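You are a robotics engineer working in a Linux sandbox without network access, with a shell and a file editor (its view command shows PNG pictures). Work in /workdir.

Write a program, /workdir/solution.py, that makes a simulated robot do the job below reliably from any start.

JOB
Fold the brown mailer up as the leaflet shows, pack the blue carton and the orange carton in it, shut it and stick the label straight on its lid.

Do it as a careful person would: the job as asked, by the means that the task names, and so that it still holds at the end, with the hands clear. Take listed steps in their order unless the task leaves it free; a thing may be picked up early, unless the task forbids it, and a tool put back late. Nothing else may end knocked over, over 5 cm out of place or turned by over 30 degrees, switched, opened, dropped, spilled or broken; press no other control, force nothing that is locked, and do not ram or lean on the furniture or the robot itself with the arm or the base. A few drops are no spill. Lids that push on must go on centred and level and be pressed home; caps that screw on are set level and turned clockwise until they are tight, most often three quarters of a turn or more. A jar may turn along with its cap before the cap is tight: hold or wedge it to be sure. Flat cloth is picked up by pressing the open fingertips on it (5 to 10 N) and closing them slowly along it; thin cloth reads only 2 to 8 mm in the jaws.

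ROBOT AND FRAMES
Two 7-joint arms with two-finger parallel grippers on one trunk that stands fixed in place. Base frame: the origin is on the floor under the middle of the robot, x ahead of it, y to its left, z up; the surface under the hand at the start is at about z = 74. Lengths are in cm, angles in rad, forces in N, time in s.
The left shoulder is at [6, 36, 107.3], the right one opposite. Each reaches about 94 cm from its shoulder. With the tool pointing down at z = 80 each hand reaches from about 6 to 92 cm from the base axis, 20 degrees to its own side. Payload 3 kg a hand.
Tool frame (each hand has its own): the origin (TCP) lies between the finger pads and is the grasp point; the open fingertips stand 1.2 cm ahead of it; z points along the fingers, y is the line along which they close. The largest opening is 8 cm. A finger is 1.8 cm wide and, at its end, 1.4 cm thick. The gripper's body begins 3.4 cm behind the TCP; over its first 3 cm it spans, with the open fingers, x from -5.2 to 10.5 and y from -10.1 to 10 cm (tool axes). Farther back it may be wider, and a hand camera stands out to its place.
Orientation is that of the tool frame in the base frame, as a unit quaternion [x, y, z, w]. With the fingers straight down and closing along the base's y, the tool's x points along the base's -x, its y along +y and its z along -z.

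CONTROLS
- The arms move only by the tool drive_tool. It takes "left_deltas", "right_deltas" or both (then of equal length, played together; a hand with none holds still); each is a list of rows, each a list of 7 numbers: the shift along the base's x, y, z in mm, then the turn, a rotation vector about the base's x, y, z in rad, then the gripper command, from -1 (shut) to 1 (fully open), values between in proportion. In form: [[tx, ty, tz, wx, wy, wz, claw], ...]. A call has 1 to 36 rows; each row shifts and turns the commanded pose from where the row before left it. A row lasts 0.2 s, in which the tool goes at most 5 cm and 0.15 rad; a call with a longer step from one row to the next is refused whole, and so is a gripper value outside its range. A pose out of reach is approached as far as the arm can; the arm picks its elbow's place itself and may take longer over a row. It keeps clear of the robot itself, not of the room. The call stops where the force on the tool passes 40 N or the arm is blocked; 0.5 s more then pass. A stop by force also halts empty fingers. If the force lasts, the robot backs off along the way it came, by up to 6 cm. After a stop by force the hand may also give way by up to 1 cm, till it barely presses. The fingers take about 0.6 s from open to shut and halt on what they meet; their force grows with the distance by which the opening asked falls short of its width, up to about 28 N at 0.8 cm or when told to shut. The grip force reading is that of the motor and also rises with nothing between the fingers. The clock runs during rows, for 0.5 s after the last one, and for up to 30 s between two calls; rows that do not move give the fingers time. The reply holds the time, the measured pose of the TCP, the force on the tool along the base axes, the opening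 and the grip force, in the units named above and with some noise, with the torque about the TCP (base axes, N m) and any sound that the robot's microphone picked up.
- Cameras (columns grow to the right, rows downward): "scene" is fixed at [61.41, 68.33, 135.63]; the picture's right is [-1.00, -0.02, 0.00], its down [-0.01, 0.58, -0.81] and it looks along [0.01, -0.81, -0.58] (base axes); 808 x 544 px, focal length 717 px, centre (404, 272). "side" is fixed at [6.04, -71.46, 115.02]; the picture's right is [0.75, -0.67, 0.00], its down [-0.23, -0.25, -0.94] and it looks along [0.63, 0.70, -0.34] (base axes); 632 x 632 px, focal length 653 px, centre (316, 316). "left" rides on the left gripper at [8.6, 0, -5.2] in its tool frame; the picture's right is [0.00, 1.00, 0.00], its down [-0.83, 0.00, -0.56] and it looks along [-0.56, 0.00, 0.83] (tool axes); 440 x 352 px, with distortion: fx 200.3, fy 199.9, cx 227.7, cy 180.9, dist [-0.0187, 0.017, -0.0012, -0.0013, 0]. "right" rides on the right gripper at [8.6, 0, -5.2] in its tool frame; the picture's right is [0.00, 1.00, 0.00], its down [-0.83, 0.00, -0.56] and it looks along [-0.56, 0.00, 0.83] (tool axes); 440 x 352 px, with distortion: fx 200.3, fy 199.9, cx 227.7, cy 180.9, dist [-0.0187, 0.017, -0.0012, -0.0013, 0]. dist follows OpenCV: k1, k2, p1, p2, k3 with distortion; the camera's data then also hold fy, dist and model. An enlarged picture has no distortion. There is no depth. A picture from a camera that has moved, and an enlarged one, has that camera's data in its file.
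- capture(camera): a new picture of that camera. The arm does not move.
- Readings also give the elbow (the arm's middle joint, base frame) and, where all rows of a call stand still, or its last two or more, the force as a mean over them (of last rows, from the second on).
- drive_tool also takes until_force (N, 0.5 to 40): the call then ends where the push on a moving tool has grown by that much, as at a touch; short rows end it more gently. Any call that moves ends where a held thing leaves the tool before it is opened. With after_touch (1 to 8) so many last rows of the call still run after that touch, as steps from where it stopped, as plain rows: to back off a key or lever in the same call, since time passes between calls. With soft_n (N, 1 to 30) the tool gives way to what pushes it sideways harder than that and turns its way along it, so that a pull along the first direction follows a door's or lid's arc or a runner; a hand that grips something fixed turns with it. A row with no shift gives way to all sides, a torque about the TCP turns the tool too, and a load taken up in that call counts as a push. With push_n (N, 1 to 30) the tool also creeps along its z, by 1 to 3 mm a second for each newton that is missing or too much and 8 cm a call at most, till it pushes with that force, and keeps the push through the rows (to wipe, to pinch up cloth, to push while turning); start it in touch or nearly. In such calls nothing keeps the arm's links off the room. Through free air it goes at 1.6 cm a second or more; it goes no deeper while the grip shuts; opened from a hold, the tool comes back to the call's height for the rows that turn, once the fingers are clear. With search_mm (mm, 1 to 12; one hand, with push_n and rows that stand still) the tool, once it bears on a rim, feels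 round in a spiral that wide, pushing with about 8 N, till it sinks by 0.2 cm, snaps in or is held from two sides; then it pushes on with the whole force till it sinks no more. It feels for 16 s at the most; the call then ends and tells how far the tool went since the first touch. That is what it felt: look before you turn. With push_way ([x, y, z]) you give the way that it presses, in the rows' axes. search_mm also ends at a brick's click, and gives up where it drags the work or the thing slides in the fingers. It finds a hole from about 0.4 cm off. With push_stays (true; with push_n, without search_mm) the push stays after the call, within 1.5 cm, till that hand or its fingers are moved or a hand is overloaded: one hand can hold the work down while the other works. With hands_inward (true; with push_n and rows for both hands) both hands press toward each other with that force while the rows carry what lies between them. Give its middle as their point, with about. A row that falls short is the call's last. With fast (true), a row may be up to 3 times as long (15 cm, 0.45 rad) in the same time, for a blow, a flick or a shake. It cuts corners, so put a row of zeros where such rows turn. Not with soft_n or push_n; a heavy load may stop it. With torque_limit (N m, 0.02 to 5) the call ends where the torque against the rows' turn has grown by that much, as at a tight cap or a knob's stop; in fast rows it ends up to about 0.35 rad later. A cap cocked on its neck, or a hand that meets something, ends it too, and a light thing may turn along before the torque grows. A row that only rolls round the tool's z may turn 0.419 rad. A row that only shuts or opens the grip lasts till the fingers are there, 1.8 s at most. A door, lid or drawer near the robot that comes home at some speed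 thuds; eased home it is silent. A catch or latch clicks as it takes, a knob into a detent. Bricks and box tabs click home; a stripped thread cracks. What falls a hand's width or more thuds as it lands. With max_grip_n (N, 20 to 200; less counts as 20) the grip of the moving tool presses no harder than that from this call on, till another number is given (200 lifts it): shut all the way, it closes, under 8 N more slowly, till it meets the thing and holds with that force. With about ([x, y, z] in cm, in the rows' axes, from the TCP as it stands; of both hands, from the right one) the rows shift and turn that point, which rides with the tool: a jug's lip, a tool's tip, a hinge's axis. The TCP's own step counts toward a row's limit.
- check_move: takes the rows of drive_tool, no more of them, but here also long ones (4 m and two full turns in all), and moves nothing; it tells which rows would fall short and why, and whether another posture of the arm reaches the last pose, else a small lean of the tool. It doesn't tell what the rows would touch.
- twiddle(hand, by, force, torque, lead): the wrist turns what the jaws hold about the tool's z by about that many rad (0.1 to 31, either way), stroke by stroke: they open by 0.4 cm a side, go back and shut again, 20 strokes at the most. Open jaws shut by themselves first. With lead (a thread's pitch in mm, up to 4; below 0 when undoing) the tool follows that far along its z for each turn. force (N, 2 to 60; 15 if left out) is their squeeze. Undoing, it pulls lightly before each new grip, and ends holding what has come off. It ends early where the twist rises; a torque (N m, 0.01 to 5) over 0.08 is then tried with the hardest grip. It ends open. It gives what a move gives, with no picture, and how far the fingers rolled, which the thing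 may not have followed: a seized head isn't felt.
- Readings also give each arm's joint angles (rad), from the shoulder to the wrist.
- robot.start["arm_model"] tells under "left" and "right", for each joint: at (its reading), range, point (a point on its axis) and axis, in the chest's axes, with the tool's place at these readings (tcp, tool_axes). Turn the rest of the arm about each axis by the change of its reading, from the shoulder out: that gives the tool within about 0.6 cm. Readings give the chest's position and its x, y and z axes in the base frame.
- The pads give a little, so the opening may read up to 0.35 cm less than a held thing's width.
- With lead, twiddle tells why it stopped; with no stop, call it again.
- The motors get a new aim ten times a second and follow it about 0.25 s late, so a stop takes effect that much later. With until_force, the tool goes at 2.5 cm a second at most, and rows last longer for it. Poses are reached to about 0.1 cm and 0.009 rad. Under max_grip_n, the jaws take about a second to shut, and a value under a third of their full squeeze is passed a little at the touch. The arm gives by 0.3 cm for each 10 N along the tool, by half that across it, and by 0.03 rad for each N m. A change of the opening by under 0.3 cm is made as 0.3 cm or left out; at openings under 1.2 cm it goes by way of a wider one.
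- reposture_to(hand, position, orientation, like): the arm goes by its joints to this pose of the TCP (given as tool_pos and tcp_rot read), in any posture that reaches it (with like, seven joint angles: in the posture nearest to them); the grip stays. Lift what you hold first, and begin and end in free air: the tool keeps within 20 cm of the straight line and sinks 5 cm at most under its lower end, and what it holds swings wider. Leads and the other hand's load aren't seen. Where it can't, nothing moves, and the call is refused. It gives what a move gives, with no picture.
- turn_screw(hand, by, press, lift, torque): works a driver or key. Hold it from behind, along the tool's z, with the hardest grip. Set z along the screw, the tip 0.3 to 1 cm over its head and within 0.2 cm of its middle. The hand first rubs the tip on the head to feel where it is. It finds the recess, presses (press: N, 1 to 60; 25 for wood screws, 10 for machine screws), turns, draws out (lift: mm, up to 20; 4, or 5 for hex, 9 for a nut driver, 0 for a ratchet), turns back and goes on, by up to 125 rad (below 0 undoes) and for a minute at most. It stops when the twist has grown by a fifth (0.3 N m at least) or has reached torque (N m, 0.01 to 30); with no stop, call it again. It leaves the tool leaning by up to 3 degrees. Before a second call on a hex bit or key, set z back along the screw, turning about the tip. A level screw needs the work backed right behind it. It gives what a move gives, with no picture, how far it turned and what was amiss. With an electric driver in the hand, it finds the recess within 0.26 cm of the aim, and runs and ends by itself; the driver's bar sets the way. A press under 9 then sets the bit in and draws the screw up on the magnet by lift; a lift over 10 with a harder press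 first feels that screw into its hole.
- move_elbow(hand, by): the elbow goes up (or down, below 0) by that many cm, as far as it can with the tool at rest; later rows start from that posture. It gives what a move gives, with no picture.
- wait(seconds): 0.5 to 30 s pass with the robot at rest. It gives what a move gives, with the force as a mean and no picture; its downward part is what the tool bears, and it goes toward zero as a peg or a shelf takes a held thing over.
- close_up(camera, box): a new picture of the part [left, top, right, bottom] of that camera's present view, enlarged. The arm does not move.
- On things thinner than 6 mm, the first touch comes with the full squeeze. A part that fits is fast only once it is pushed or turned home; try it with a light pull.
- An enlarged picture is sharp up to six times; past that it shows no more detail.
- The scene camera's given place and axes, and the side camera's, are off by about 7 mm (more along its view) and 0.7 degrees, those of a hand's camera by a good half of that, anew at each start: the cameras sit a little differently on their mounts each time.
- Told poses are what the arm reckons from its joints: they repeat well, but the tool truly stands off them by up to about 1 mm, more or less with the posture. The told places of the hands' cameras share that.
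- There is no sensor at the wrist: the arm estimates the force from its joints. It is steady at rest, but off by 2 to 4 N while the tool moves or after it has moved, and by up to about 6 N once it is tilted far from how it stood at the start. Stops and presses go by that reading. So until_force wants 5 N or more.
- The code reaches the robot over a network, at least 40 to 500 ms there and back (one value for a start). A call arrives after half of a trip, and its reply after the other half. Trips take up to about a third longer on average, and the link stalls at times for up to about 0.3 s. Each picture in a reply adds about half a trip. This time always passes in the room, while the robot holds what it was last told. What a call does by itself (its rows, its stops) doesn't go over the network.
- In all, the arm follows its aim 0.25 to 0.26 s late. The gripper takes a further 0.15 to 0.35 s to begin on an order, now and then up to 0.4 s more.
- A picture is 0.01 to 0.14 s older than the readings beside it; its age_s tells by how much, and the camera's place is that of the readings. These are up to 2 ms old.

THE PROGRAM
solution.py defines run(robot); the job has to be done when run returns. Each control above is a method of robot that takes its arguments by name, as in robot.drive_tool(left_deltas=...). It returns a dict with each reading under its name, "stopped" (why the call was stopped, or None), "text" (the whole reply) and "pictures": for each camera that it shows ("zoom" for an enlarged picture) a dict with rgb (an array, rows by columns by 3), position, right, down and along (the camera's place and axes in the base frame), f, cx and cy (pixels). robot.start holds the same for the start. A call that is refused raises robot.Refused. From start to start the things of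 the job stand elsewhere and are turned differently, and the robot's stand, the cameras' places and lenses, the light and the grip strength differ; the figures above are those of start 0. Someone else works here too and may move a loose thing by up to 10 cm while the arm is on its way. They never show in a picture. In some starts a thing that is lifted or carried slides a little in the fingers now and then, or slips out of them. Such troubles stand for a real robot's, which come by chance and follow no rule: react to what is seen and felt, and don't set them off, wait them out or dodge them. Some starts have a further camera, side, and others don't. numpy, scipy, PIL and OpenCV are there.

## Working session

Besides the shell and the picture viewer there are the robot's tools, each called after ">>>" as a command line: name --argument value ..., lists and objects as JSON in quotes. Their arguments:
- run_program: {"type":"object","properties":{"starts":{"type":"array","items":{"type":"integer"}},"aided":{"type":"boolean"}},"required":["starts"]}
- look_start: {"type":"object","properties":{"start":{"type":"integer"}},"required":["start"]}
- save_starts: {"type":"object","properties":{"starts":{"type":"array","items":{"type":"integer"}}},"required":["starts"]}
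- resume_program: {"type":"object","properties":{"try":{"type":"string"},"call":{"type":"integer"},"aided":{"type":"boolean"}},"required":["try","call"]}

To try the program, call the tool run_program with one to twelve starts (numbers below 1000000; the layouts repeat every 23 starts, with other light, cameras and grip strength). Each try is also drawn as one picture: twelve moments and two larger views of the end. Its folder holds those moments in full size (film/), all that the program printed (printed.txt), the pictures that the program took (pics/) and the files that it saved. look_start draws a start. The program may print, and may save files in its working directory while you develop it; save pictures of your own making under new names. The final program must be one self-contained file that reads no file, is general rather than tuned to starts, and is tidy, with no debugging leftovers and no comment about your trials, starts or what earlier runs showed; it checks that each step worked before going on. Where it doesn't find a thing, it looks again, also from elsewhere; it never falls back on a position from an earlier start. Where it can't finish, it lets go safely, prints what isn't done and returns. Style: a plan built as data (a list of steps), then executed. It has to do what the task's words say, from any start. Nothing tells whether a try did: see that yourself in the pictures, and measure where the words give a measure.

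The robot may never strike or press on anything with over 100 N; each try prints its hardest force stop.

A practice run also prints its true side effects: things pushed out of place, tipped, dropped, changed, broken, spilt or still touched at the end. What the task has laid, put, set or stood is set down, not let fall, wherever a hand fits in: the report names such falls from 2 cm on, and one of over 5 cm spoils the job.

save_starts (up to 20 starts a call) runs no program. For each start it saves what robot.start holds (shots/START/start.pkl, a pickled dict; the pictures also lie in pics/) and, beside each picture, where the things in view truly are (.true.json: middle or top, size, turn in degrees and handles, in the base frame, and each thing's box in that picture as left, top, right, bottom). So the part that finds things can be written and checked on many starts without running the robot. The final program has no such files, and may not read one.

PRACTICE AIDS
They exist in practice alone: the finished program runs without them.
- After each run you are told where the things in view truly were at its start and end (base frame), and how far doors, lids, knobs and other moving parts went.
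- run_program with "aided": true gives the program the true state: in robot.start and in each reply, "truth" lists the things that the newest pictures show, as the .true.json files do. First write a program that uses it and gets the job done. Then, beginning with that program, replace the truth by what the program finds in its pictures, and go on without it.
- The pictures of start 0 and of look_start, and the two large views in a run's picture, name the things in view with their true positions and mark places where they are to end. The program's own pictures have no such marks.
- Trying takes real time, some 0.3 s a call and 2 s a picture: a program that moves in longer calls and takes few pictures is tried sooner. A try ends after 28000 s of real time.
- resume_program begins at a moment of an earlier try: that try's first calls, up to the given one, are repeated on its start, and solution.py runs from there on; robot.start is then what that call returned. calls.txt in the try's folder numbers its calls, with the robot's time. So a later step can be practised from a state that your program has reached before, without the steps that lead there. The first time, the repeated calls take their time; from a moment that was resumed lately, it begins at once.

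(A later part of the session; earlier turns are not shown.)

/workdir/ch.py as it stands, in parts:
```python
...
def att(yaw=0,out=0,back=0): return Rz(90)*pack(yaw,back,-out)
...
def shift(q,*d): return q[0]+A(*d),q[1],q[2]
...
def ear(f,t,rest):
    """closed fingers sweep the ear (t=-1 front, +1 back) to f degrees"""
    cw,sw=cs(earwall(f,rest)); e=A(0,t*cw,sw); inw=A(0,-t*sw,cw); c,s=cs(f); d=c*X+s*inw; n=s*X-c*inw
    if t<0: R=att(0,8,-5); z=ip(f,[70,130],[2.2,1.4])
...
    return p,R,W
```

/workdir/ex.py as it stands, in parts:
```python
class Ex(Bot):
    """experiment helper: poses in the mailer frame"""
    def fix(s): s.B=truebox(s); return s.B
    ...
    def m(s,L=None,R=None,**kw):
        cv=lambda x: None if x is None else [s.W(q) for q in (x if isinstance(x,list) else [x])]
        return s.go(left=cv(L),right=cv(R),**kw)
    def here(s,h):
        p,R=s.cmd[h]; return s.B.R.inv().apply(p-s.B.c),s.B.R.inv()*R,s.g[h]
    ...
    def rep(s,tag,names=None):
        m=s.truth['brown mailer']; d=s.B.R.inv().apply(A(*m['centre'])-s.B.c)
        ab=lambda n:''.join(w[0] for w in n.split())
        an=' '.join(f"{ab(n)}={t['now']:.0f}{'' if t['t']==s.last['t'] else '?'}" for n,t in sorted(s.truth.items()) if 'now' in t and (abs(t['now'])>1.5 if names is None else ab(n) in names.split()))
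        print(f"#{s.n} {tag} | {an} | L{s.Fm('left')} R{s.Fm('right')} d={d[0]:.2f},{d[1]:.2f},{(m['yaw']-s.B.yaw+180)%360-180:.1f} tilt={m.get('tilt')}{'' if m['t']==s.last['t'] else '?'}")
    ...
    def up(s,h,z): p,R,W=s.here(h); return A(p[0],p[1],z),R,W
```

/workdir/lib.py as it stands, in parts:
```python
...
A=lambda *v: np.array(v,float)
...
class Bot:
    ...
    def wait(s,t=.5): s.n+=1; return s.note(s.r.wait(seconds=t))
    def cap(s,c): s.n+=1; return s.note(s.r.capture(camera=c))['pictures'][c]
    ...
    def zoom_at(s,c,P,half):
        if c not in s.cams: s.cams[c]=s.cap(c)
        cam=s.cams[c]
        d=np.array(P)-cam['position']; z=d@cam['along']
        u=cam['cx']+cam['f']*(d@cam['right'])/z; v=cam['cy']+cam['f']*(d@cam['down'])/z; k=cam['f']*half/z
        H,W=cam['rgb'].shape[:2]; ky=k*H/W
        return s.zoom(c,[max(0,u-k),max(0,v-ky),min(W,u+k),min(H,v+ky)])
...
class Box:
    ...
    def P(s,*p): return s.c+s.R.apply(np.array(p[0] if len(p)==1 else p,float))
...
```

View /workdir/v/a.png

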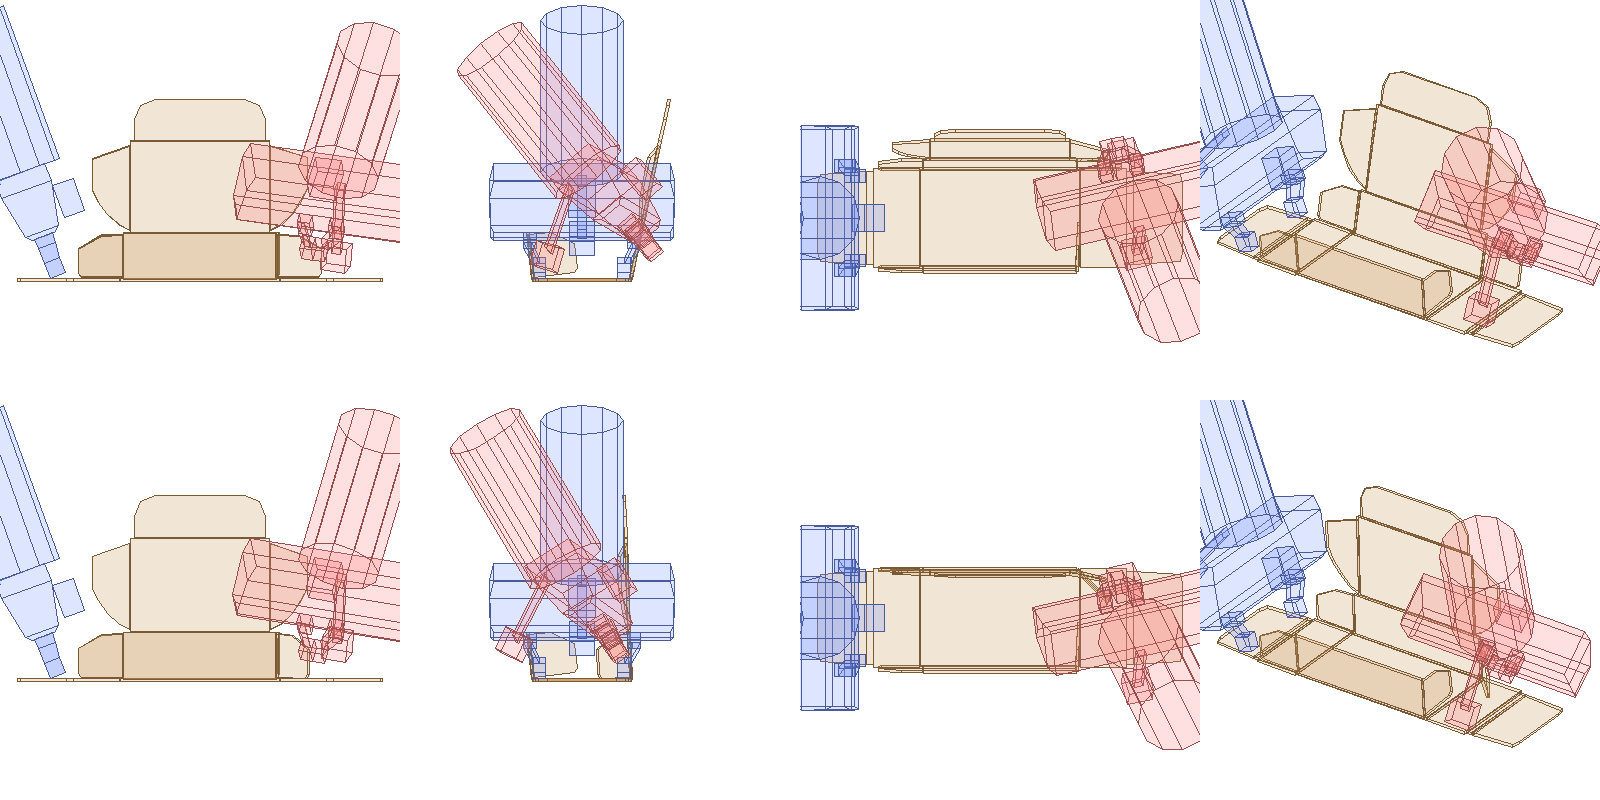

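```bash
cd /workdir; ls; wc -l lib.py ch.py ex.py s1.py geom.py kin.py
```

```text
__pycache__
ch.py
e1.py
e10.py
e11.py
e12.py
e13.py
e14.py
e15.py
e16.py
e17.py
e18.py
e19.py
e2.py
e3.py
e4.py
e5.py
e6.py
e7.py
e8.py
e9.py
ex.py
geom.py
kin.py
lay.py
lib.py
mk.sh
mon.py
ortho.py
pics
runs
s1.py
shots
show.py
solution.py
start0
t1.py
t2.py
t3.py
v
  114 lib.py
   40 ch.py
   28 ex.py
   23 s1.py
   71 geom.py
   27 kin.py
  303 total
```

```bash
cd /workdir; cat lib.py ch.py ex.py s1.py; cat mk.sh
```

```text
import numpy as np, time, pickle, math
from scipy.spatial.transform import Rotation as Ro, Slerp
np.set_printoptions(precision=2, suppress=True, linewidth=200)
A=lambda *v: np.array(v,float)
def unit(v): v=np.asarray(v,float); return v/np.linalg.norm(v)
def frame(z,y):
    z=unit(z); y=np.asarray(y,float); y=unit(y-z*(y@z)); return Ro.from_matrix(np.column_stack([np.cross(y,z),y,z]))
def framex(z,x):
    z=unit(z); x=np.asarray(x,float); x=unit(x-z*(x@z)); return Ro.from_matrix(np.column_stack([x,np.cross(z,x),z]))
DOWN=Ro.from_quat([0,1,0,0])
rad=np.radians
def Rz(d): return Ro.from_rotvec([0,0,rad(d)])
def Rx(d): return Ro.from_rotvec([rad(d),0,0])
def Ry(d): return Ro.from_rotvec([0,rad(d),0])
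def pack(yaw,lx=0,ly=0):
    """hand turned by yaw, its wrist leaning toward base (lx,ly) by that many degrees"""
    return Ro.from_rotvec(rad(A(-ly,lx,0)))*Rz(yaw)*DOWN
def unpack(h,R,c=None):
    up=-R.apply([0,0,1]); t=math.degrees(math.atan2(math.hypot(up[0],up[1]),up[2])); l=up[:2]/max(1e-12,math.hypot(up[0],up[1]))*t
    x=-(Ro.from_rotvec(rad(A(l[1],-l[0],0)))*R).apply([1,0,0]); c=(-65 if h=='left' else 65) if c is None else c
    return A((math.degrees(math.atan2(x[1],x[0]))-c+180)%360+c-180,*l)
class Bot:
    def __init__(s,robot):
        s.r=robot; s.last=robot.start; s.truth={}; s.note(robot.start)
        s.cmd={h:s.pose(h) for h in('left','right')}
        s.g={h:s.last[h+'_grip_width'] for h in('left','right')}
        s.yaw={h:(math.degrees(s.last[h+'_joint angles'][6])-30)*(1 if h=='left' else -1) for h in s.g}
        s.n=0; s.cams=dict(robot.start['pictures'])
    def note(s,r):
        if 'left_tool_pos' in r: s.last=r
        for t in r.get('truth',[]) or []: s.truth[t['name'].replace('brown mailer ','')]=dict(t,t=s.last['t'])
        return r
    def pose(s,h): return np.array(s.last[h+'_tool_pos']),Ro.from_quat(s.last[h+'_tcp_rot'])
    def F(s,h): return np.array(s.last.get(h+'_mean force',s.last[h+'_ft_force']))
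    def sync(s,h): s.cmd[h]=s.pose(h)
    def go(s,left=None,right=None,v=20,w=.7,hold=0,quiet=False,**kw):
        ways={h:(x if isinstance(x,list) else [x]) for h,x in(('left',left),('right',right)) if x is not None}
        m=max(len(x) for x in ways.values())
        for h in ways:
            p,R=s.cmd[h]; g=s.g[h]; L=[(p,R,g)]
            for e in ways[h]:
                e=tuple(e)+(None,)*(3-len(e))
                p=p if e[0] is None else np.array(e[0],float); R=R if e[1] is None else e[1]; g=g if e[2] is None else e[2]
                L.append((p,R,g))
            ways[h]=L+[L[-1]]*(m+1-len(L))
        path={h:[ways[h][0]] for h in ways}
        for i in range(m):
            seg={h:(ways[h][i],ways[h][i+1],unpack(h,ways[h][i][1],s.yaw[h]),unpack(h,ways[h][i+1][1],s.yaw[h] if (ways[h][i+1][1]*ways[h][i][1].inv()).magnitude()<.8 else None)) for h in ways}
            for h in seg: s.yaw[h]=seg[h][3][0]
            n=max(max(1,math.ceil(max(np.linalg.norm(b[0]-a[0])/(v*.2),rad(max(np.linalg.norm(tb-ta),np.degrees((b[1]*a[1].inv()).magnitude())))/(w*.2))-1e-6)) for a,b,ta,tb in seg.values())
            for h,(a,b,ta,tb) in seg.items():
                for k in range(1,n+1): path[h].append((a[0]+(b[0]-a[0])*k/n,pack(*(ta+(tb-ta)*k/n)),b[2]))
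        for h in path: path[h]+=[path[h][-1]]*hold
        N=len(path[h])-1
        for i in range(0,N,36):
            rows={}
            for h in path:
                P=path[h][i:i+37]
                rows[h+'_deltas']=[[*map(float,(b[0]-a[0])*10),*map(float,(b[1]*a[1].inv()).as_rotvec()),float(np.clip(b[2]/4-1,-1,1))] for a,b in zip(P,P[1:])]
                s.cmd[h]=P[-1][:2]; s.g[h]=P[-1][2]
            r=s.note(s.r.drive_tool(**rows,**kw)); s.n+=1
            short=[l for l in r['text'].split('\n') if 'out of reach' in l]
            if r['stopped'] or short:
                if short or not quiet: print('  STOP',r['t'],r['stopped'],short)
                for h in ways: s.sync(h)
                if short: raise SystemExit
                break
        return r
    def one(s,h,way,**kw): return s.go(**{h:way},**kw)
    def wait(s,t=.5): s.n+=1; return s.note(s.r.wait(seconds=t))
    def cap(s,c): s.n+=1; return s.note(s.r.capture(camera=c))['pictures'][c]
    def zoom(s,c,box): s.n+=1; return s.note(s.r.close_up(camera=c,box=[int(x) for x in box]))['pictures']['zoom']
    def zoom_at(s,c,P,half):
        if c not in s.cams: s.cams[c]=s.cap(c)
        cam=s.cams[c]
        d=np.array(P)-cam['position']; z=d@cam['along']
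        u=cam['cx']+cam['f']*(d@cam['right'])/z; v=cam['cy']+cam['f']*(d@cam['down'])/z; k=cam['f']*half/z
        H,W=cam['rgb'].shape[:2]; ky=k*H/W
        return s.zoom(c,[max(0,u-k),max(0,v-ky),min(W,u+k),min(H,v+ky)])
    def st(s,tag='',hands=('left','right')):
        print(f"#{s.n} t={s.last['t']} {tag}",*[f"{h[0].upper()} p{s.pose(h)[0]} e{s.pose(h)[0]-s.cmd[h][0]} F{s.F(h)} w{s.last[h+'_grip_width']}" for h in hands])
    def tr(s,tag=''):
        m=s.truth.get('brown mailer',{})
        ab=lambda n:''.join(w[0] for w in n.split())
        print('    T',tag,m.get('centre'),m.get('yaw'),m.get('tilt'),' '.join(f"{ab(n)}={t['now']:.0f}{'' if t['t']==s.last['t'] else '?'}" for n,t in sorted(s.truth.items()) if 'now' in t))
class Box:
    def __init__(s,c,yaw): s.c=A(c[0],c[1],74.0); s.yaw=yaw; s.R=Rz(yaw)
    def P(s,*p): return s.c+s.R.apply(np.array(p[0] if len(p)==1 else p,float))
    def V(s,*p): return s.R.apply(np.array(p[0] if len(p)==1 else p,float))
def truebox(b):
    m=b.truth['brown mailer']; return Box(m['centre'],m['yaw'])
def at(P,R,tool): return np.array(P)-R.apply(np.array(tool,float))
def chk(b,**ways):
    kw={}
    for h,way in ways.items():
        p,R=b.cmd[h]; rows=[]
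        for e in way:
            q,Q=e[:2]; rows.append([*map(float,(np.array(q)-p)*10),*map(float,(Q*R.inv()).as_rotvec()),1]); p,R=np.array(q),Q
        kw[h+'_deltas']=rows
    b.n+=1
    return b.r.check_move(**kw)['text']
def pincer(a,d,r,phimax=27):
    """fold plane (u inward, z up); returns TCP(u,z), lean, opening"""
    s,c=math.sin(rad(a)),math.cos(rad(a))
    n=A(-s,-c)
    K=A(-r*c,.15+r*s)+.15*n
    T=A(d,.3)
    for i in range(6):
        rel=K-T; D=np.linalg.norm(rel)
        phi=min(rad(phimax),math.atan2(rel[1],-rel[0])-math.asin(min(1,1.8/D)))
        eh=A(math.sin(phi),math.cos(phi)); ew=A(-math.cos(phi),math.sin(phi))
        T=A(d,.3+1.35*max(0,math.sin(phi)))
    W=max((.15-(T+h*eh-A(0,.15))@n)/(ew@n) for h in(0,1.8)) if ew@n>.3 else (K-T)@ew
    return T+ew*W/2+eh*1.2,np.degrees(phi),W
# ---- choreography in the mailer frame, written for the right hand (side=+1); pose=(tcp,rot,opening)
X,Y,Z=np.eye(3)
def att(yaw=0,out=0,back=0): return Rz(90)*pack(yaw,back,-out)
def put(P,R,W,tool=(0,0,0)): return A(*P)-R.apply(A(*tool)),R,W
FLIP=np.diag([-1.,1,1])
def mir(q,side=-1):
    if side>0: return q
    return FLIP@q[0],Ro.from_matrix(FLIP@q[1].as_matrix()@np.diag([1.,-1,1])),q[2]
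def shift(q,*d): return q[0]+A(*d),q[1],q[2]
def tipverts(W,fingers): return np.array([(x*k,s*(W/2+y),z) for s in fingers for k in(1,-1) for y in(0,1.35) for x,z in((.9,-.6),(.9,1.2))])
def touch(P,n,R,W,fingers=(1,-1),soft=.25):
    """fingertip(s) touch the plane through P with normal n (toward the hand) at about P"""
    V=R.apply(tipverts(W,fingers)); d=V@n; w=np.exp(-(d-d.min())/soft); c=w@V/w.sum()
    return A(*P)-c+n*(c@n-d.min()),R,W
def cs(a): return math.cos(rad(a)),math.sin(rad(a))
ip=np.interp
def hold(x,y,R,W=8,press=.55,fingers=(1,-1)): return touch((x,y,.3-press),Z,R,W,fingers)
def front(a):
    c,s=cs(a); e=A(0,-c,s); n=A(0,-s,-c); lean=ip(a,[0,40,110],[25,25,35]); R=att(0,0,-lean)
    if a<90-lean: return put(A(3,-5.42,.15)+5.28*e+.15*n,R,0,(-.9,0,1.2-ip(a,[0,60],[2.2,1.5])))
    return touch(A(3,-5.42,.15)+ip(a,[65,110],[4.05,3.9])*e+.15*n,n,R,0)
def lean_on(P,n,R,W,V,soft=.25):
    V=R.apply(V); d=V@n; w=np.exp(-(d-d.min())/soft); c=w@V/w.sum()
    return A(*P)-c+n*(c@n-d.min()),R,W
def pinch(x,a,W,lift=0):
    """grip on the front wall standing at a degrees"""
    c,s=cs(a); return A(x,-5.42-4*c,.15+4*s+lift),att(90,0,a-90),W
ROD=att(-90,68,0); RODV=np.array([(x,y,z) for x in(.9,-.9) for y in(1.35,-1.35) for z in(1.2,-.4)])
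def rod(a):
    c,s=cs(a); n=A(0,s,-c); p,R,W=lean_on(A(0,5.42,.15)+11.9*A(0,c,s)+.15*n,n,ROD,0,RODV); p[0]=11.6-ip(a,[60,100],[0,.6]); return p,R,W
def turned(q,Q,about): return A(*about)+Q.apply(q[0]-A(*about)),Q*q[1],q[2]
TIP=np.array([(x,y,z) for x in(.9,-.9) for y in(1.35,-1.35) for z in(1.2,-.2)])
def earwall(f,rest): return ip(f,[0,25,75,105,150],[rest,92,92,rest,rest-7])
def ear(f,t,rest):
    """closed fingers sweep the ear (t=-1 front, +1 back) to f degrees"""
    cw,sw=cs(earwall(f,rest)); e=A(0,t*cw,sw); inw=A(0,-t*sw,cw); c,s=cs(f); d=c*X+s*inw; n=s*X-c*inw
    if t<0: R=att(0,8,-5); z=ip(f,[70,130],[2.2,1.4])
    else: R=att(ip(f,[0,70,120],[10,10,0]),ip(f,[0,80,120],[15,15,5]),-ip(f,[0,30,100,150],[38,32,24,20])); z=ip(f,[0,70,130],[2.9,2.5,1.6])
    p,R,W=lean_on(A(8.55,t*5.42,.15)+(z+.6)*e+3.6*d+.15*n,n,R,0,TIP,.6); p[2]=z-1.2*R.apply(Z)[2]
    return p,R,W
class Ex(Bot):
    """experiment helper: poses in the mailer frame"""
    def fix(s): s.B=truebox(s); return s.B
    def W(s,q): return (None if q[0] is None else s.B.P(q[0]),None if q[1] is None else s.B.R*q[1],q[2])
    def m(s,L=None,R=None,**kw):
        cv=lambda x: None if x is None else [s.W(q) for q in (x if isinstance(x,list) else [x])]
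        return s.go(left=cv(L),right=cv(R),**kw)
    def here(s,h):
        p,R=s.cmd[h]; return s.B.R.inv().apply(p-s.B.c),s.B.R.inv()*R,s.g[h]
    def loc(s,h): return s.B.R.inv().apply(s.pose(h)[0]-s.B.c)
    def Fm(s,h): return s.B.R.inv().apply(s.F(h)).round(1)
    def a(s,n):
        for k,t in s.truth.items():
            if 'now' in t and ''.join(w[0] for w in k.split())==n: return t['now']
    def rep(s,tag,names=None):
        m=s.truth['brown mailer']; d=s.B.R.inv().apply(A(*m['centre'])-s.B.c)
        ab=lambda n:''.join(w[0] for w in n.split())
        an=' '.join(f"{ab(n)}={t['now']:.0f}{'' if t['t']==s.last['t'] else '?'}" for n,t in sorted(s.truth.items()) if 'now' in t and (abs(t['now'])>1.5 if names is None else ab(n) in names.split()))
        print(f"#{s.n} {tag} | {an} | L{s.Fm('left')} R{s.Fm('right')} d={d[0]:.2f},{d[1]:.2f},{(m['yaw']-s.B.yaw+180)%360-180:.1f} tilt={m.get('tilt')}{'' if m['t']==s.last['t'] else '?'}")
    def see(s,c='side',P=(0,0,4),half=16): return s.zoom_at(c,s.B.P(*P),half)
    def press(s,h,n=15,way=(0,0,-1),rows=6):
        r=s.note(s.r.drive_tool(**{h+'_deltas':[[0,0,0,0,0,0,s.g[h]/4-1]]*rows},push_n=n,push_way=list(way),push_stays=True)); s.n+=1; s.sync(h); return r
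    def off(s,h,*d):
        s.m(**{h[0].upper():shift(s.here(h),*(d or (0,0,2.5)))},v=10,hold=1); s.sync(h)
    def land(s,h,H,n=16,frm=.6):
        k=h[0].upper(); s.m(**{k:shift(H,0,0,frm)},v=8); r=s.m(**{k:shift(H,0,0,-.6)},v=1,until_force=6,quiet=True); z=s.loc(h)[2]-H[0][2]
        r=s.press(h,n,rows=5); print(f'   land dz={z:.2f}',s.Fm(h),r['stopped']); return r
    def up(s,h,z): p,R,W=s.here(h); return A(p[0],p[1],z),R,W
def s_front(b):
    b.fix(); H=mir(hold(1.5,1.5,att(180,0,26),press=0)); q=front(-12)
    b.m(L=[(shift(H,-6,0,14)[0],None,8),shift(H,-6,0,14),shift(H,0,0,3)],R=[shift(q,0,-6,14),shift(q,0,-6,14),shift(q,0,-4,0)],v=25,w=.74)
    b.land('left',H,20)
    b.m(R=[q]+[front(x) for x in np.linspace(0,140,15)],v=8); b.rep('front')
    b.press('right',16,rows=36); b.rep('pressed')
    b.off('right',0,-1,3); b.m(R=shift(front(80),0,-3,6),v=12); b.off('left'); b.rep('free')
def s_back(b):
    b.fix(); g=mir(pinch(3,85,3)); r0=rod(26)
    b.m(L=[b.up('left',11),shift(g,0,0,7),shift(g,0,0,7),g],R=[(A(18,-12,14),None,0),(A(24,17,14),att(0),0),shift(r0,7,0,4),shift(r0,6,0,0)],v=20)
    b.m(L=(None,None,0),hold=1); g=g[:2]+(0,)
    b.m(L=[turned(g,Ry(-a),(-20,0,0)) for a in(6,12,17)],v=8,hold=2); b.rep('roll'); b.see(P=(3,8,4),half=22)
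    b.m(R=r0,v=8)
    b.m(L=turned(g,Rx(13),(0,-5.42,-.2)),v=5,hold=1); b.m(L=(None,None,3),hold=2); b.rep('let go')
    H=hold(0,-.8,att(0,0,-8),press=0)
    b.m(L=[shift(b.up('left',10),0,-1.5,0),shift(H,0,0,9),shift(H,0,0,2.5)],v=15); b.rep('above'); b.see(P=(3,8,4),half=22)
    b.land('left',H,frm=2); b.rep('held')
    b.m(R=[rod(a) for a in np.linspace(26,92,9)],v=10,hold=10); b.rep('up'); b.see(P=(3,8,8),half=22)
    b.m(R=[rod(a) for a in np.linspace(92,42,6)],v=10); b.rep('rest')
    H=mir(hold(16.5,0,att(90,20,0),press=0))
    b.off('left'); b.m(L=[b.up('left',10),shift(H,0,0,8),shift(H,0,0,2)],v=15); b.land('left',H); b.rep('held')
    b.m(R=[rod(a) for a in np.linspace(42,141,12)],v=10); b.wait(8); b.rep('over'); b.see(P=(3,0,8),half=22)
    b.m(R=[rod(a) for a in np.linspace(141,68,8)],v=12); b.m(R=shift(b.here('right'),8,0,3),hold=2); b.rep('rest')
#!/bin/bash
cd /workdir; cat lib.py ch.py ex.py "$@" > solution.py; python3 -m py_compile solution.py
```

```bash
cd /workdir; cat geom.py kin.py t1.py t2.py; cat e19.py; cat mon.py
```

```text
"""offline clearance model, mailer frame"""
import numpy as np, cv2
from scipy.spatial import ConvexHull
from scipy.spatial.transform import Rotation as Ro
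from PIL import Image
class Cv:
    def __init__(s,name,V):
        s.name=name; s.V=np.array(V,float); H=ConvexHull(s.V); s.eq=np.unique(H.equations.round(5),axis=0); s.tri=H.simplices
        E=set()
        for i,t in enumerate(H.simplices):
            for k in range(3):
                if np.abs(H.equations[i]-H.equations[H.neighbors[i][k]]).max()>1e-4: E.add(tuple(sorted((t[(k+1)%3],t[(k+2)%3]))))
        s.E=sorted(E); s.S=np.vstack([np.linspace(s.V[a],s.V[b],2+int(np.linalg.norm(s.V[a]-s.V[b])/.25)) for a,b in s.E])
    def moved(s,R,t,name=None):
        o=object.__new__(Cv); o.name=name or s.name; o.V=s.V@R.T+t; o.S=s.S@R.T+t; n=s.eq[:,:3]@R.T; o.eq=np.c_[n,s.eq[:,3]-n@t]; o.E=s.E; o.tri=s.tri; return o
def dist(a,b):
    g=np.maximum(a.V.min(0)-b.V.max(0),b.V.min(0)-a.V.max(0)).max()
    if g>3: return g
    return max(g,min((a.S@b.eq[:,:3].T+b.eq[:,3]).max(1).min(),(b.S@a.eq[:,:3].T+a.eq[:,3]).max(1).min()))
def bx(name,x,y,h): return Cv(name,[(a,b,-c) for a in x for b in y for c in h])
FING=[Cv('tip',[(x*s,y,z) for s in(1,-1) for y in(0,1.35) for x,z in((.9,-.6),(.9,1.2))]),
      Cv('shin',[(x*s,y,-h) for s in(1,-1) for x,y,h in((.9,.7,.6),(.9,1.45,.6),(1,1.65,2.35),(1,2.5,2.35))]),bx('root',(-1.05,1.05),(1.05,2.5),(2.35,3.5))]
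c34,s34=.83,.56
REST=[Cv('body',[(x*s,y*t,-h) for s in(1,-1) for t in(1,-1) for x,y,h in((1.3,9.8,3.4),(2,10.2,4),(2.9,10.3,9),(2.9,9.8,11))]),
      Cv('cam',[(9.5+a*c34+b*s34,y,-6.6+a*s34-b*c34) for a in(-1.35,1.35) for b in(-1.35,1.35) for y in(-1.4,1.4)]),
      Cv('arm',[(x,y,-h+d) for x,h in((2.5,11),(9,7)) for y in(-.5,.5) for d in(-.5,.5)]),
      bx('blk',(-5.3,-2.9),(-1.5,1.5),(4.6,8.4)),
      Cv('wrist',[(4.6*np.cos(a),4.6*np.sin(a),-h) for a in np.arange(12)*np.pi/6 for h in(11,29)])]
def hand(tag,p,R,W):
    R=R.as_matrix(); out=[c.moved(R,p,tag+c.name) for c in REST]
    for s,n in((1,'+'),(-1,'-')):
        Q=R@np.diag([s,s,1.]); out+=[c.moved(Q,p+Q@[0,W/2,0],tag+c.name+n) for c in FING]
    return out
def slab(name,pts): return Cv(name,[(x,y,z) for x,y in pts for z in(0,.3)])
def rect(x0,x1,y0,y1): return [(x0,y0),(x1,y0),(x1,y1),(x0,y1)]
P={} # name: parent, hinge point, axis, solid
def add(n,par,h,ax,pts): P[n]=(par,np.array([*h,.15]),np.array([*ax,0.]),slab(n,pts))
add('base',None,(0,0),(1,0),rect(-8.8,8.8,-5.4,5.4)); add('fw','base',(0,-5.42),(-1,0),rect(-8.55,8.55,-10.7,-5.45)); add('bw','base',(0,5.42),(1,0),rect(-8.55,8.55,5.45,10.7))
add('l','bw',(0,10.7),(1,0),rect(-7.75,7.75,10.75,21.15)); add('tf','l',(0,21.15),(1,0),[(s*x,y) for s in(1,-1) for x,y in((7.25,21.2),(7.25,23.6),(6.6,25.2),(4.95,25.9))])
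for s,n in((1,'r'),(-1,'l')):
    for t,m in((-1,'f'),(1,'b')): add(n+m+'e',m+'w',(s*8.55,0),(0,-s),[(s*x,t*y) for x,y in((8.6,5.7),(13.15,5.7),(13.55,6.1),(13.55,8.9),(11,10.4),(8.6,10.5))])
    add(n+'ow','base',(s*8.87,0),(0,-s),rect(s*8.9,s*14.05,-5.55,5.55)); add(n+'wt',n+'ow',(s*14.07,0),(0,-s),rect(s*14.1,s*14.8,-5.2,5.2))
    add(n+'iw',n+'wt',(s*14.83,0),(0,-s),[(s*x,t*y) for t in(1,-1) for x,y in((14.85,5.2),(20,4.85),(20.3,3.8))])
    add(n+'lw','l',(s*7.75,0),(0,-s),[(s*x,y) for x,y in((7.8,20.6),(12,19.1),(12,15.6),(11.3,14.2),(10.3,12.8),(9,11.6),(7.8,11))])
def frames(ang):
    T={}
    for n,(par,h,ax,c) in P.items():
        r=Ro.from_rotvec(ax*np.radians(ang.get(n,0))).as_matrix(); R,t=T.get(par,(np.eye(3),np.zeros(3))); T[n]=(R@r,t+R@(h-r@h))
    return T
def box(ang): return [P[n][3].moved(*T) for n,T in frames(ang).items()]
def clear(ang,L=None,R=None,edge=-99,lim=.7,skip=()):
    B=box(ang); Hs=[hand(t,*q) for t,q in(('L',L),('R',R)) if q is not None]; out=[]
    T=bx('table',(-45,45),(edge if edge>-50 else -45,50),(0,3))
    for H in Hs:
        for a in H: out+=[(dist(a,b),a.name,b.name) for b in B+[T]]
    if len(Hs)==2: out+=[(dist(a,b),a.name,b.name) for a in Hs[0] for b in Hs[1]]
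    return ' '.join(f'{a}/{b}={d:.2f}' for d,a,b in sorted(out) if d<lim and not any(k in a+'/'+b for k in skip))
def draw(ang,L=None,R=None,views=((0,0),(90,0),(0,90),(35,30)),S=9,c=(0,2,9),size=400):
    C=[(b,(200,150,90)) for b in box(ang)]
    for t,q,col in(('L',L,(120,150,255)),('R',R,(255,130,130))):
        if q is not None: C+=[(b,col) for b in hand(t,*q)]
    ims=[]
    for az,el in views:
        M=(Ro.from_euler('x',el,degrees=True)*Ro.from_euler('z',-az,degrees=True)).as_matrix(); im=np.full((size,size,3),255,np.uint8)
        f=lambda V:np.c_[size/2+((V-c)@M.T)[:,0]*S,size/2-((V-c)@M.T)[:,2]*S].astype(np.int32)
        for b,col in C:
            o=im.copy(); U=f(b.V); cv2.fillConvexPoly(o,cv2.convexHull(U),col); im=cv2.addWeighted(im,.75,o,.25,0)
            for i,j in b.E: cv2.line(im,tuple(map(int,U[i])),tuple(map(int,U[j])),tuple(int(x*.6) for x in col),1)
        ims.append(im)
    return np.hstack(ims)
def save(ims): Image.fromarray(np.vstack(ims)).save('/workdir/v/a.png')
import numpy as np, pickle
from scipy.spatial.transform import Rotation as Ro
_S=pickle.load(open('/workdir/shots/0/start.pkl','rb'))
MODEL=_S['arm_model']; CH=np.array([0,0.02,107.29])
def rot(a,t):
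    K=np.array([[0,-a[2],a[1]],[a[2],0,-a[0]],[-a[1],a[0],0]]); return np.eye(3)+np.sin(t)*K+(1-np.cos(t))*K@K
class Kin:
    def __init__(s,h):
        m=MODEL[h]; s.at=np.array(m['at']); s.rng=np.array(m['range']); s.pt=np.array(m['point'])+CH
        s.ax=np.array(m['axis']); s.ax/=np.linalg.norm(s.ax,axis=1)[:,None]; s.tcp=np.array(m['tcp'])+CH; s.R0=np.array(m['tool_axes']).T
    def fk(s,q):
        R=np.eye(3); t=np.zeros(3); P=[];X=[]
        for i in range(7):
            P.append(R@s.pt[i]+t); X.append(R@s.ax[i]); r=rot(s.ax[i],q[i]-s.at[i])
            t=t+R@(s.pt[i]-r@s.pt[i]); R=R@r
        return R@s.tcp+t,R@s.R0,np.array(P),np.array(X)
    def ik(s,p,R,q,n=60,center=0.0):
        R=R.as_matrix(); q=np.array(q,float); mid=s.rng.mean(1); half=(s.rng[:,1]-s.rng[:,0])/2
        for i in range(n):
            tp,tR,P,X=s.fk(q); e=np.r_[(p-tp)/30,Ro.from_matrix(R@tR.T).as_rotvec()]
            if np.linalg.norm(e)<1e-4 and center==0: break
            J=np.vstack([np.cross(X,tp-P).T/30,X.T]); Jp=J.T@np.linalg.inv(J@J.T+1e-4*np.eye(6))
            d=Jp@e; g=-((q-mid)/half)**5*center; d=d+g-Jp@(J@g)
            d*=min(1,.4/max(1e-9,np.abs(d).max())); q=np.clip(q+d,s.rng[:,0],s.rng[:,1])
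        tp,tR,P,X=s.fk(q)
        return q,np.linalg.norm(p-tp)+30*Ro.from_matrix(R@tR.T).magnitude()
    def margin(s,q): return np.minimum(q-s.rng[:,0],s.rng[:,1]-q)
exec(open('lib.py').read()); exec(open('ch.py').read()); from geom import clear,draw,save
L=mir(hold(16.5,0,att(90,20,0),press=0)); ims=[]
for f in (-20,0,30,60,90,120,150): print(f,ear(f,-1,84)[0],clear(dict(fw=earwall(f,84),bw=78,rlw=11,rfe=max(f,-7)),L,ear(f,-1,84),-8,skip=('Ltip','+/r','-/r'),lim=1.0))
for f in (-20,0,15,30,45,60,75,90,120,150): print(f,ear(f,1,78)[0],clear(dict(fw=84,bw=earwall(f,78),l=2,rlw=11,rfe=88,rbe=max(f,0)),L,ear(f,1,78),-8,skip=('Ltip','+/r','-/r'),lim=1.0))
for f in (0,45): ims+=[draw(dict(fw=84,bw=earwall(f,78),rlw=11,rfe=88,rbe=f),L,ear(f,1,78))]
save(ims)
exec(open('lib.py').read()); exec(open('ch.py').read()); from kin import Kin
K={h:Kin(h) for h in('left','right')}
print(K['right'].rng.round(2).tolist())
def rodR(lam,psi,roll=0):
    z=A(-math.sin(rad(lam))*math.cos(rad(psi)),math.sin(rad(lam))*math.sin(rad(psi)),-math.cos(rad(lam)))
    return framex(z,Z)*Rz(roll)
for edge in (39,46,54):
  for yb in (8,-5,-18):
    B=Box((edge+7,yb),-90)
    for psi in(-15,0,20):
        q=A(.016,-.239,.019,2.443,.005,.935,.03); out=[]
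        for s in np.linspace(0,1,12): q,e=K['right'].ik(B.P(20-10*s,17,20-15*s),B.R*(att(-70*s,0,0) if s<.5 else Ro.from_rotvec((rodR(68,psi)*att(-35).inv()).as_rotvec()*(s*2-1))*att(-35)),q,n=25,center=.05)
        for a in (20,60,100,140):
            c,s=cs(a); q,e=K['right'].ik(B.P(11,5.4+12*c,12*s),B.R*rodR(68,psi),q,n=60,center=.05); m=K['right'].margin(q); out.append(f'{e:.1f}/q{m.argmin()+1}:{m.min():.2f}')
        print(edge,yb,psi,*out)
def run(robot):
    b=Ex(robot); b.cap('side'); s_front(b); s_back(b); b.cap('scene'); b.rep('end')
import sys,glob
from PIL import Image,ImageDraw
# mon.py run [from] [to] [cols] [width] [filter]
d=sorted(glob.glob(f'runs/{int(sys.argv[1]):03d}_*'))[0]
a=[int(x) for x in sys.argv[2:6]]+[0,9999,4,420][len(sys.argv[2:6]):]
flt=sys.argv[6] if len(sys.argv)>6 else ''
fs=[f for f in sorted(glob.glob(d+'/pics/*.png'),key=lambda f:int(f.split('/')[-1].split('_')[0])) if max(1,a[0])<=int(f.split('/')[-1].split('_')[0])<=a[1] and flt in f]
W=a[3]; ims=[]
for f in fs:
    im=Image.open(f).convert('RGB'); im=im.resize((W,int(W*im.height/im.width)),Image.LANCZOS); ImageDraw.Draw(im).text((3,3),f.split('/')[-1][:-4],fill=(255,0,255)); ims.append(im)
H=max(i.height for i in ims); C=a[2]
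M=Image.new('RGB',(W*min(C,len(ims)),H*((len(ims)+C-1)//C)))
for i,im in enumerate(ims): M.paste(im,((i%C)*W,(i//C)*H))
M.save('v/a.png'); print(M.size,len(ims))
```

```bash
cd /workdir; cat > e20.py <<'E'
def run(robot):
    b=Ex(robot); b.cap('side'); b.fix(); b.rep('start')
    q=ear(-25,-1,84)
    b.m(R=[shift(b.here('right'),4,0,8),(A(20,0,20),att(0,10,0),0),shift(q,0,-1,9),shift(q,0,-1,0),q],v=20); b.rep('ready'); b.zoom_at('scene',b.B.P(8,0,3),14)
    for f0,f1 in((-25,45),(45,90),(90,120),(120,150)):
        b.m(R=[ear(f,-1,84) for f in np.linspace(f0,f1,6)],v=6); b.rep(f'f{f1}'); b.zoom_at('scene',b.B.P(8,0,3),14)
    b.wait(6); b.rep('dwell')
    b.m(R=[ear(f,-1,84) for f in np.linspace(150,70,6)],v=8); b.m(R=b.up('right',10),v=15); b.zoom_at('scene',b.B.P(8,0,3),14); b.rep('rest')
    q=ear(-25,1,78)
    b.m(R=[shift(q,6,0,8),shift(q,4,0,0),q],v=15); b.zoom_at('scene',b.B.P(8,0,3),14); b.rep('ready')
    for f0,f1 in((-25,45),(45,90),(90,120),(120,150)):
        b.m(R=[ear(f,1,78) for f in np.linspace(f0,f1,6)],v=6); b.zoom_at('scene',b.B.P(8,0,3),14); b.rep(f'f{f1}')
    b.wait(6); b.rep('dwell')
    b.m(R=[ear(f,1,78) for f in np.linspace(150,70,6)],v=8); b.m(R=shift(b.here('right'),5,-3,8),v=15); b.zoom_at('scene',b.B.P(8,0,3),14); b.rep('rest')
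E
./mk.sh e20.py
```

```text
(no output)
```

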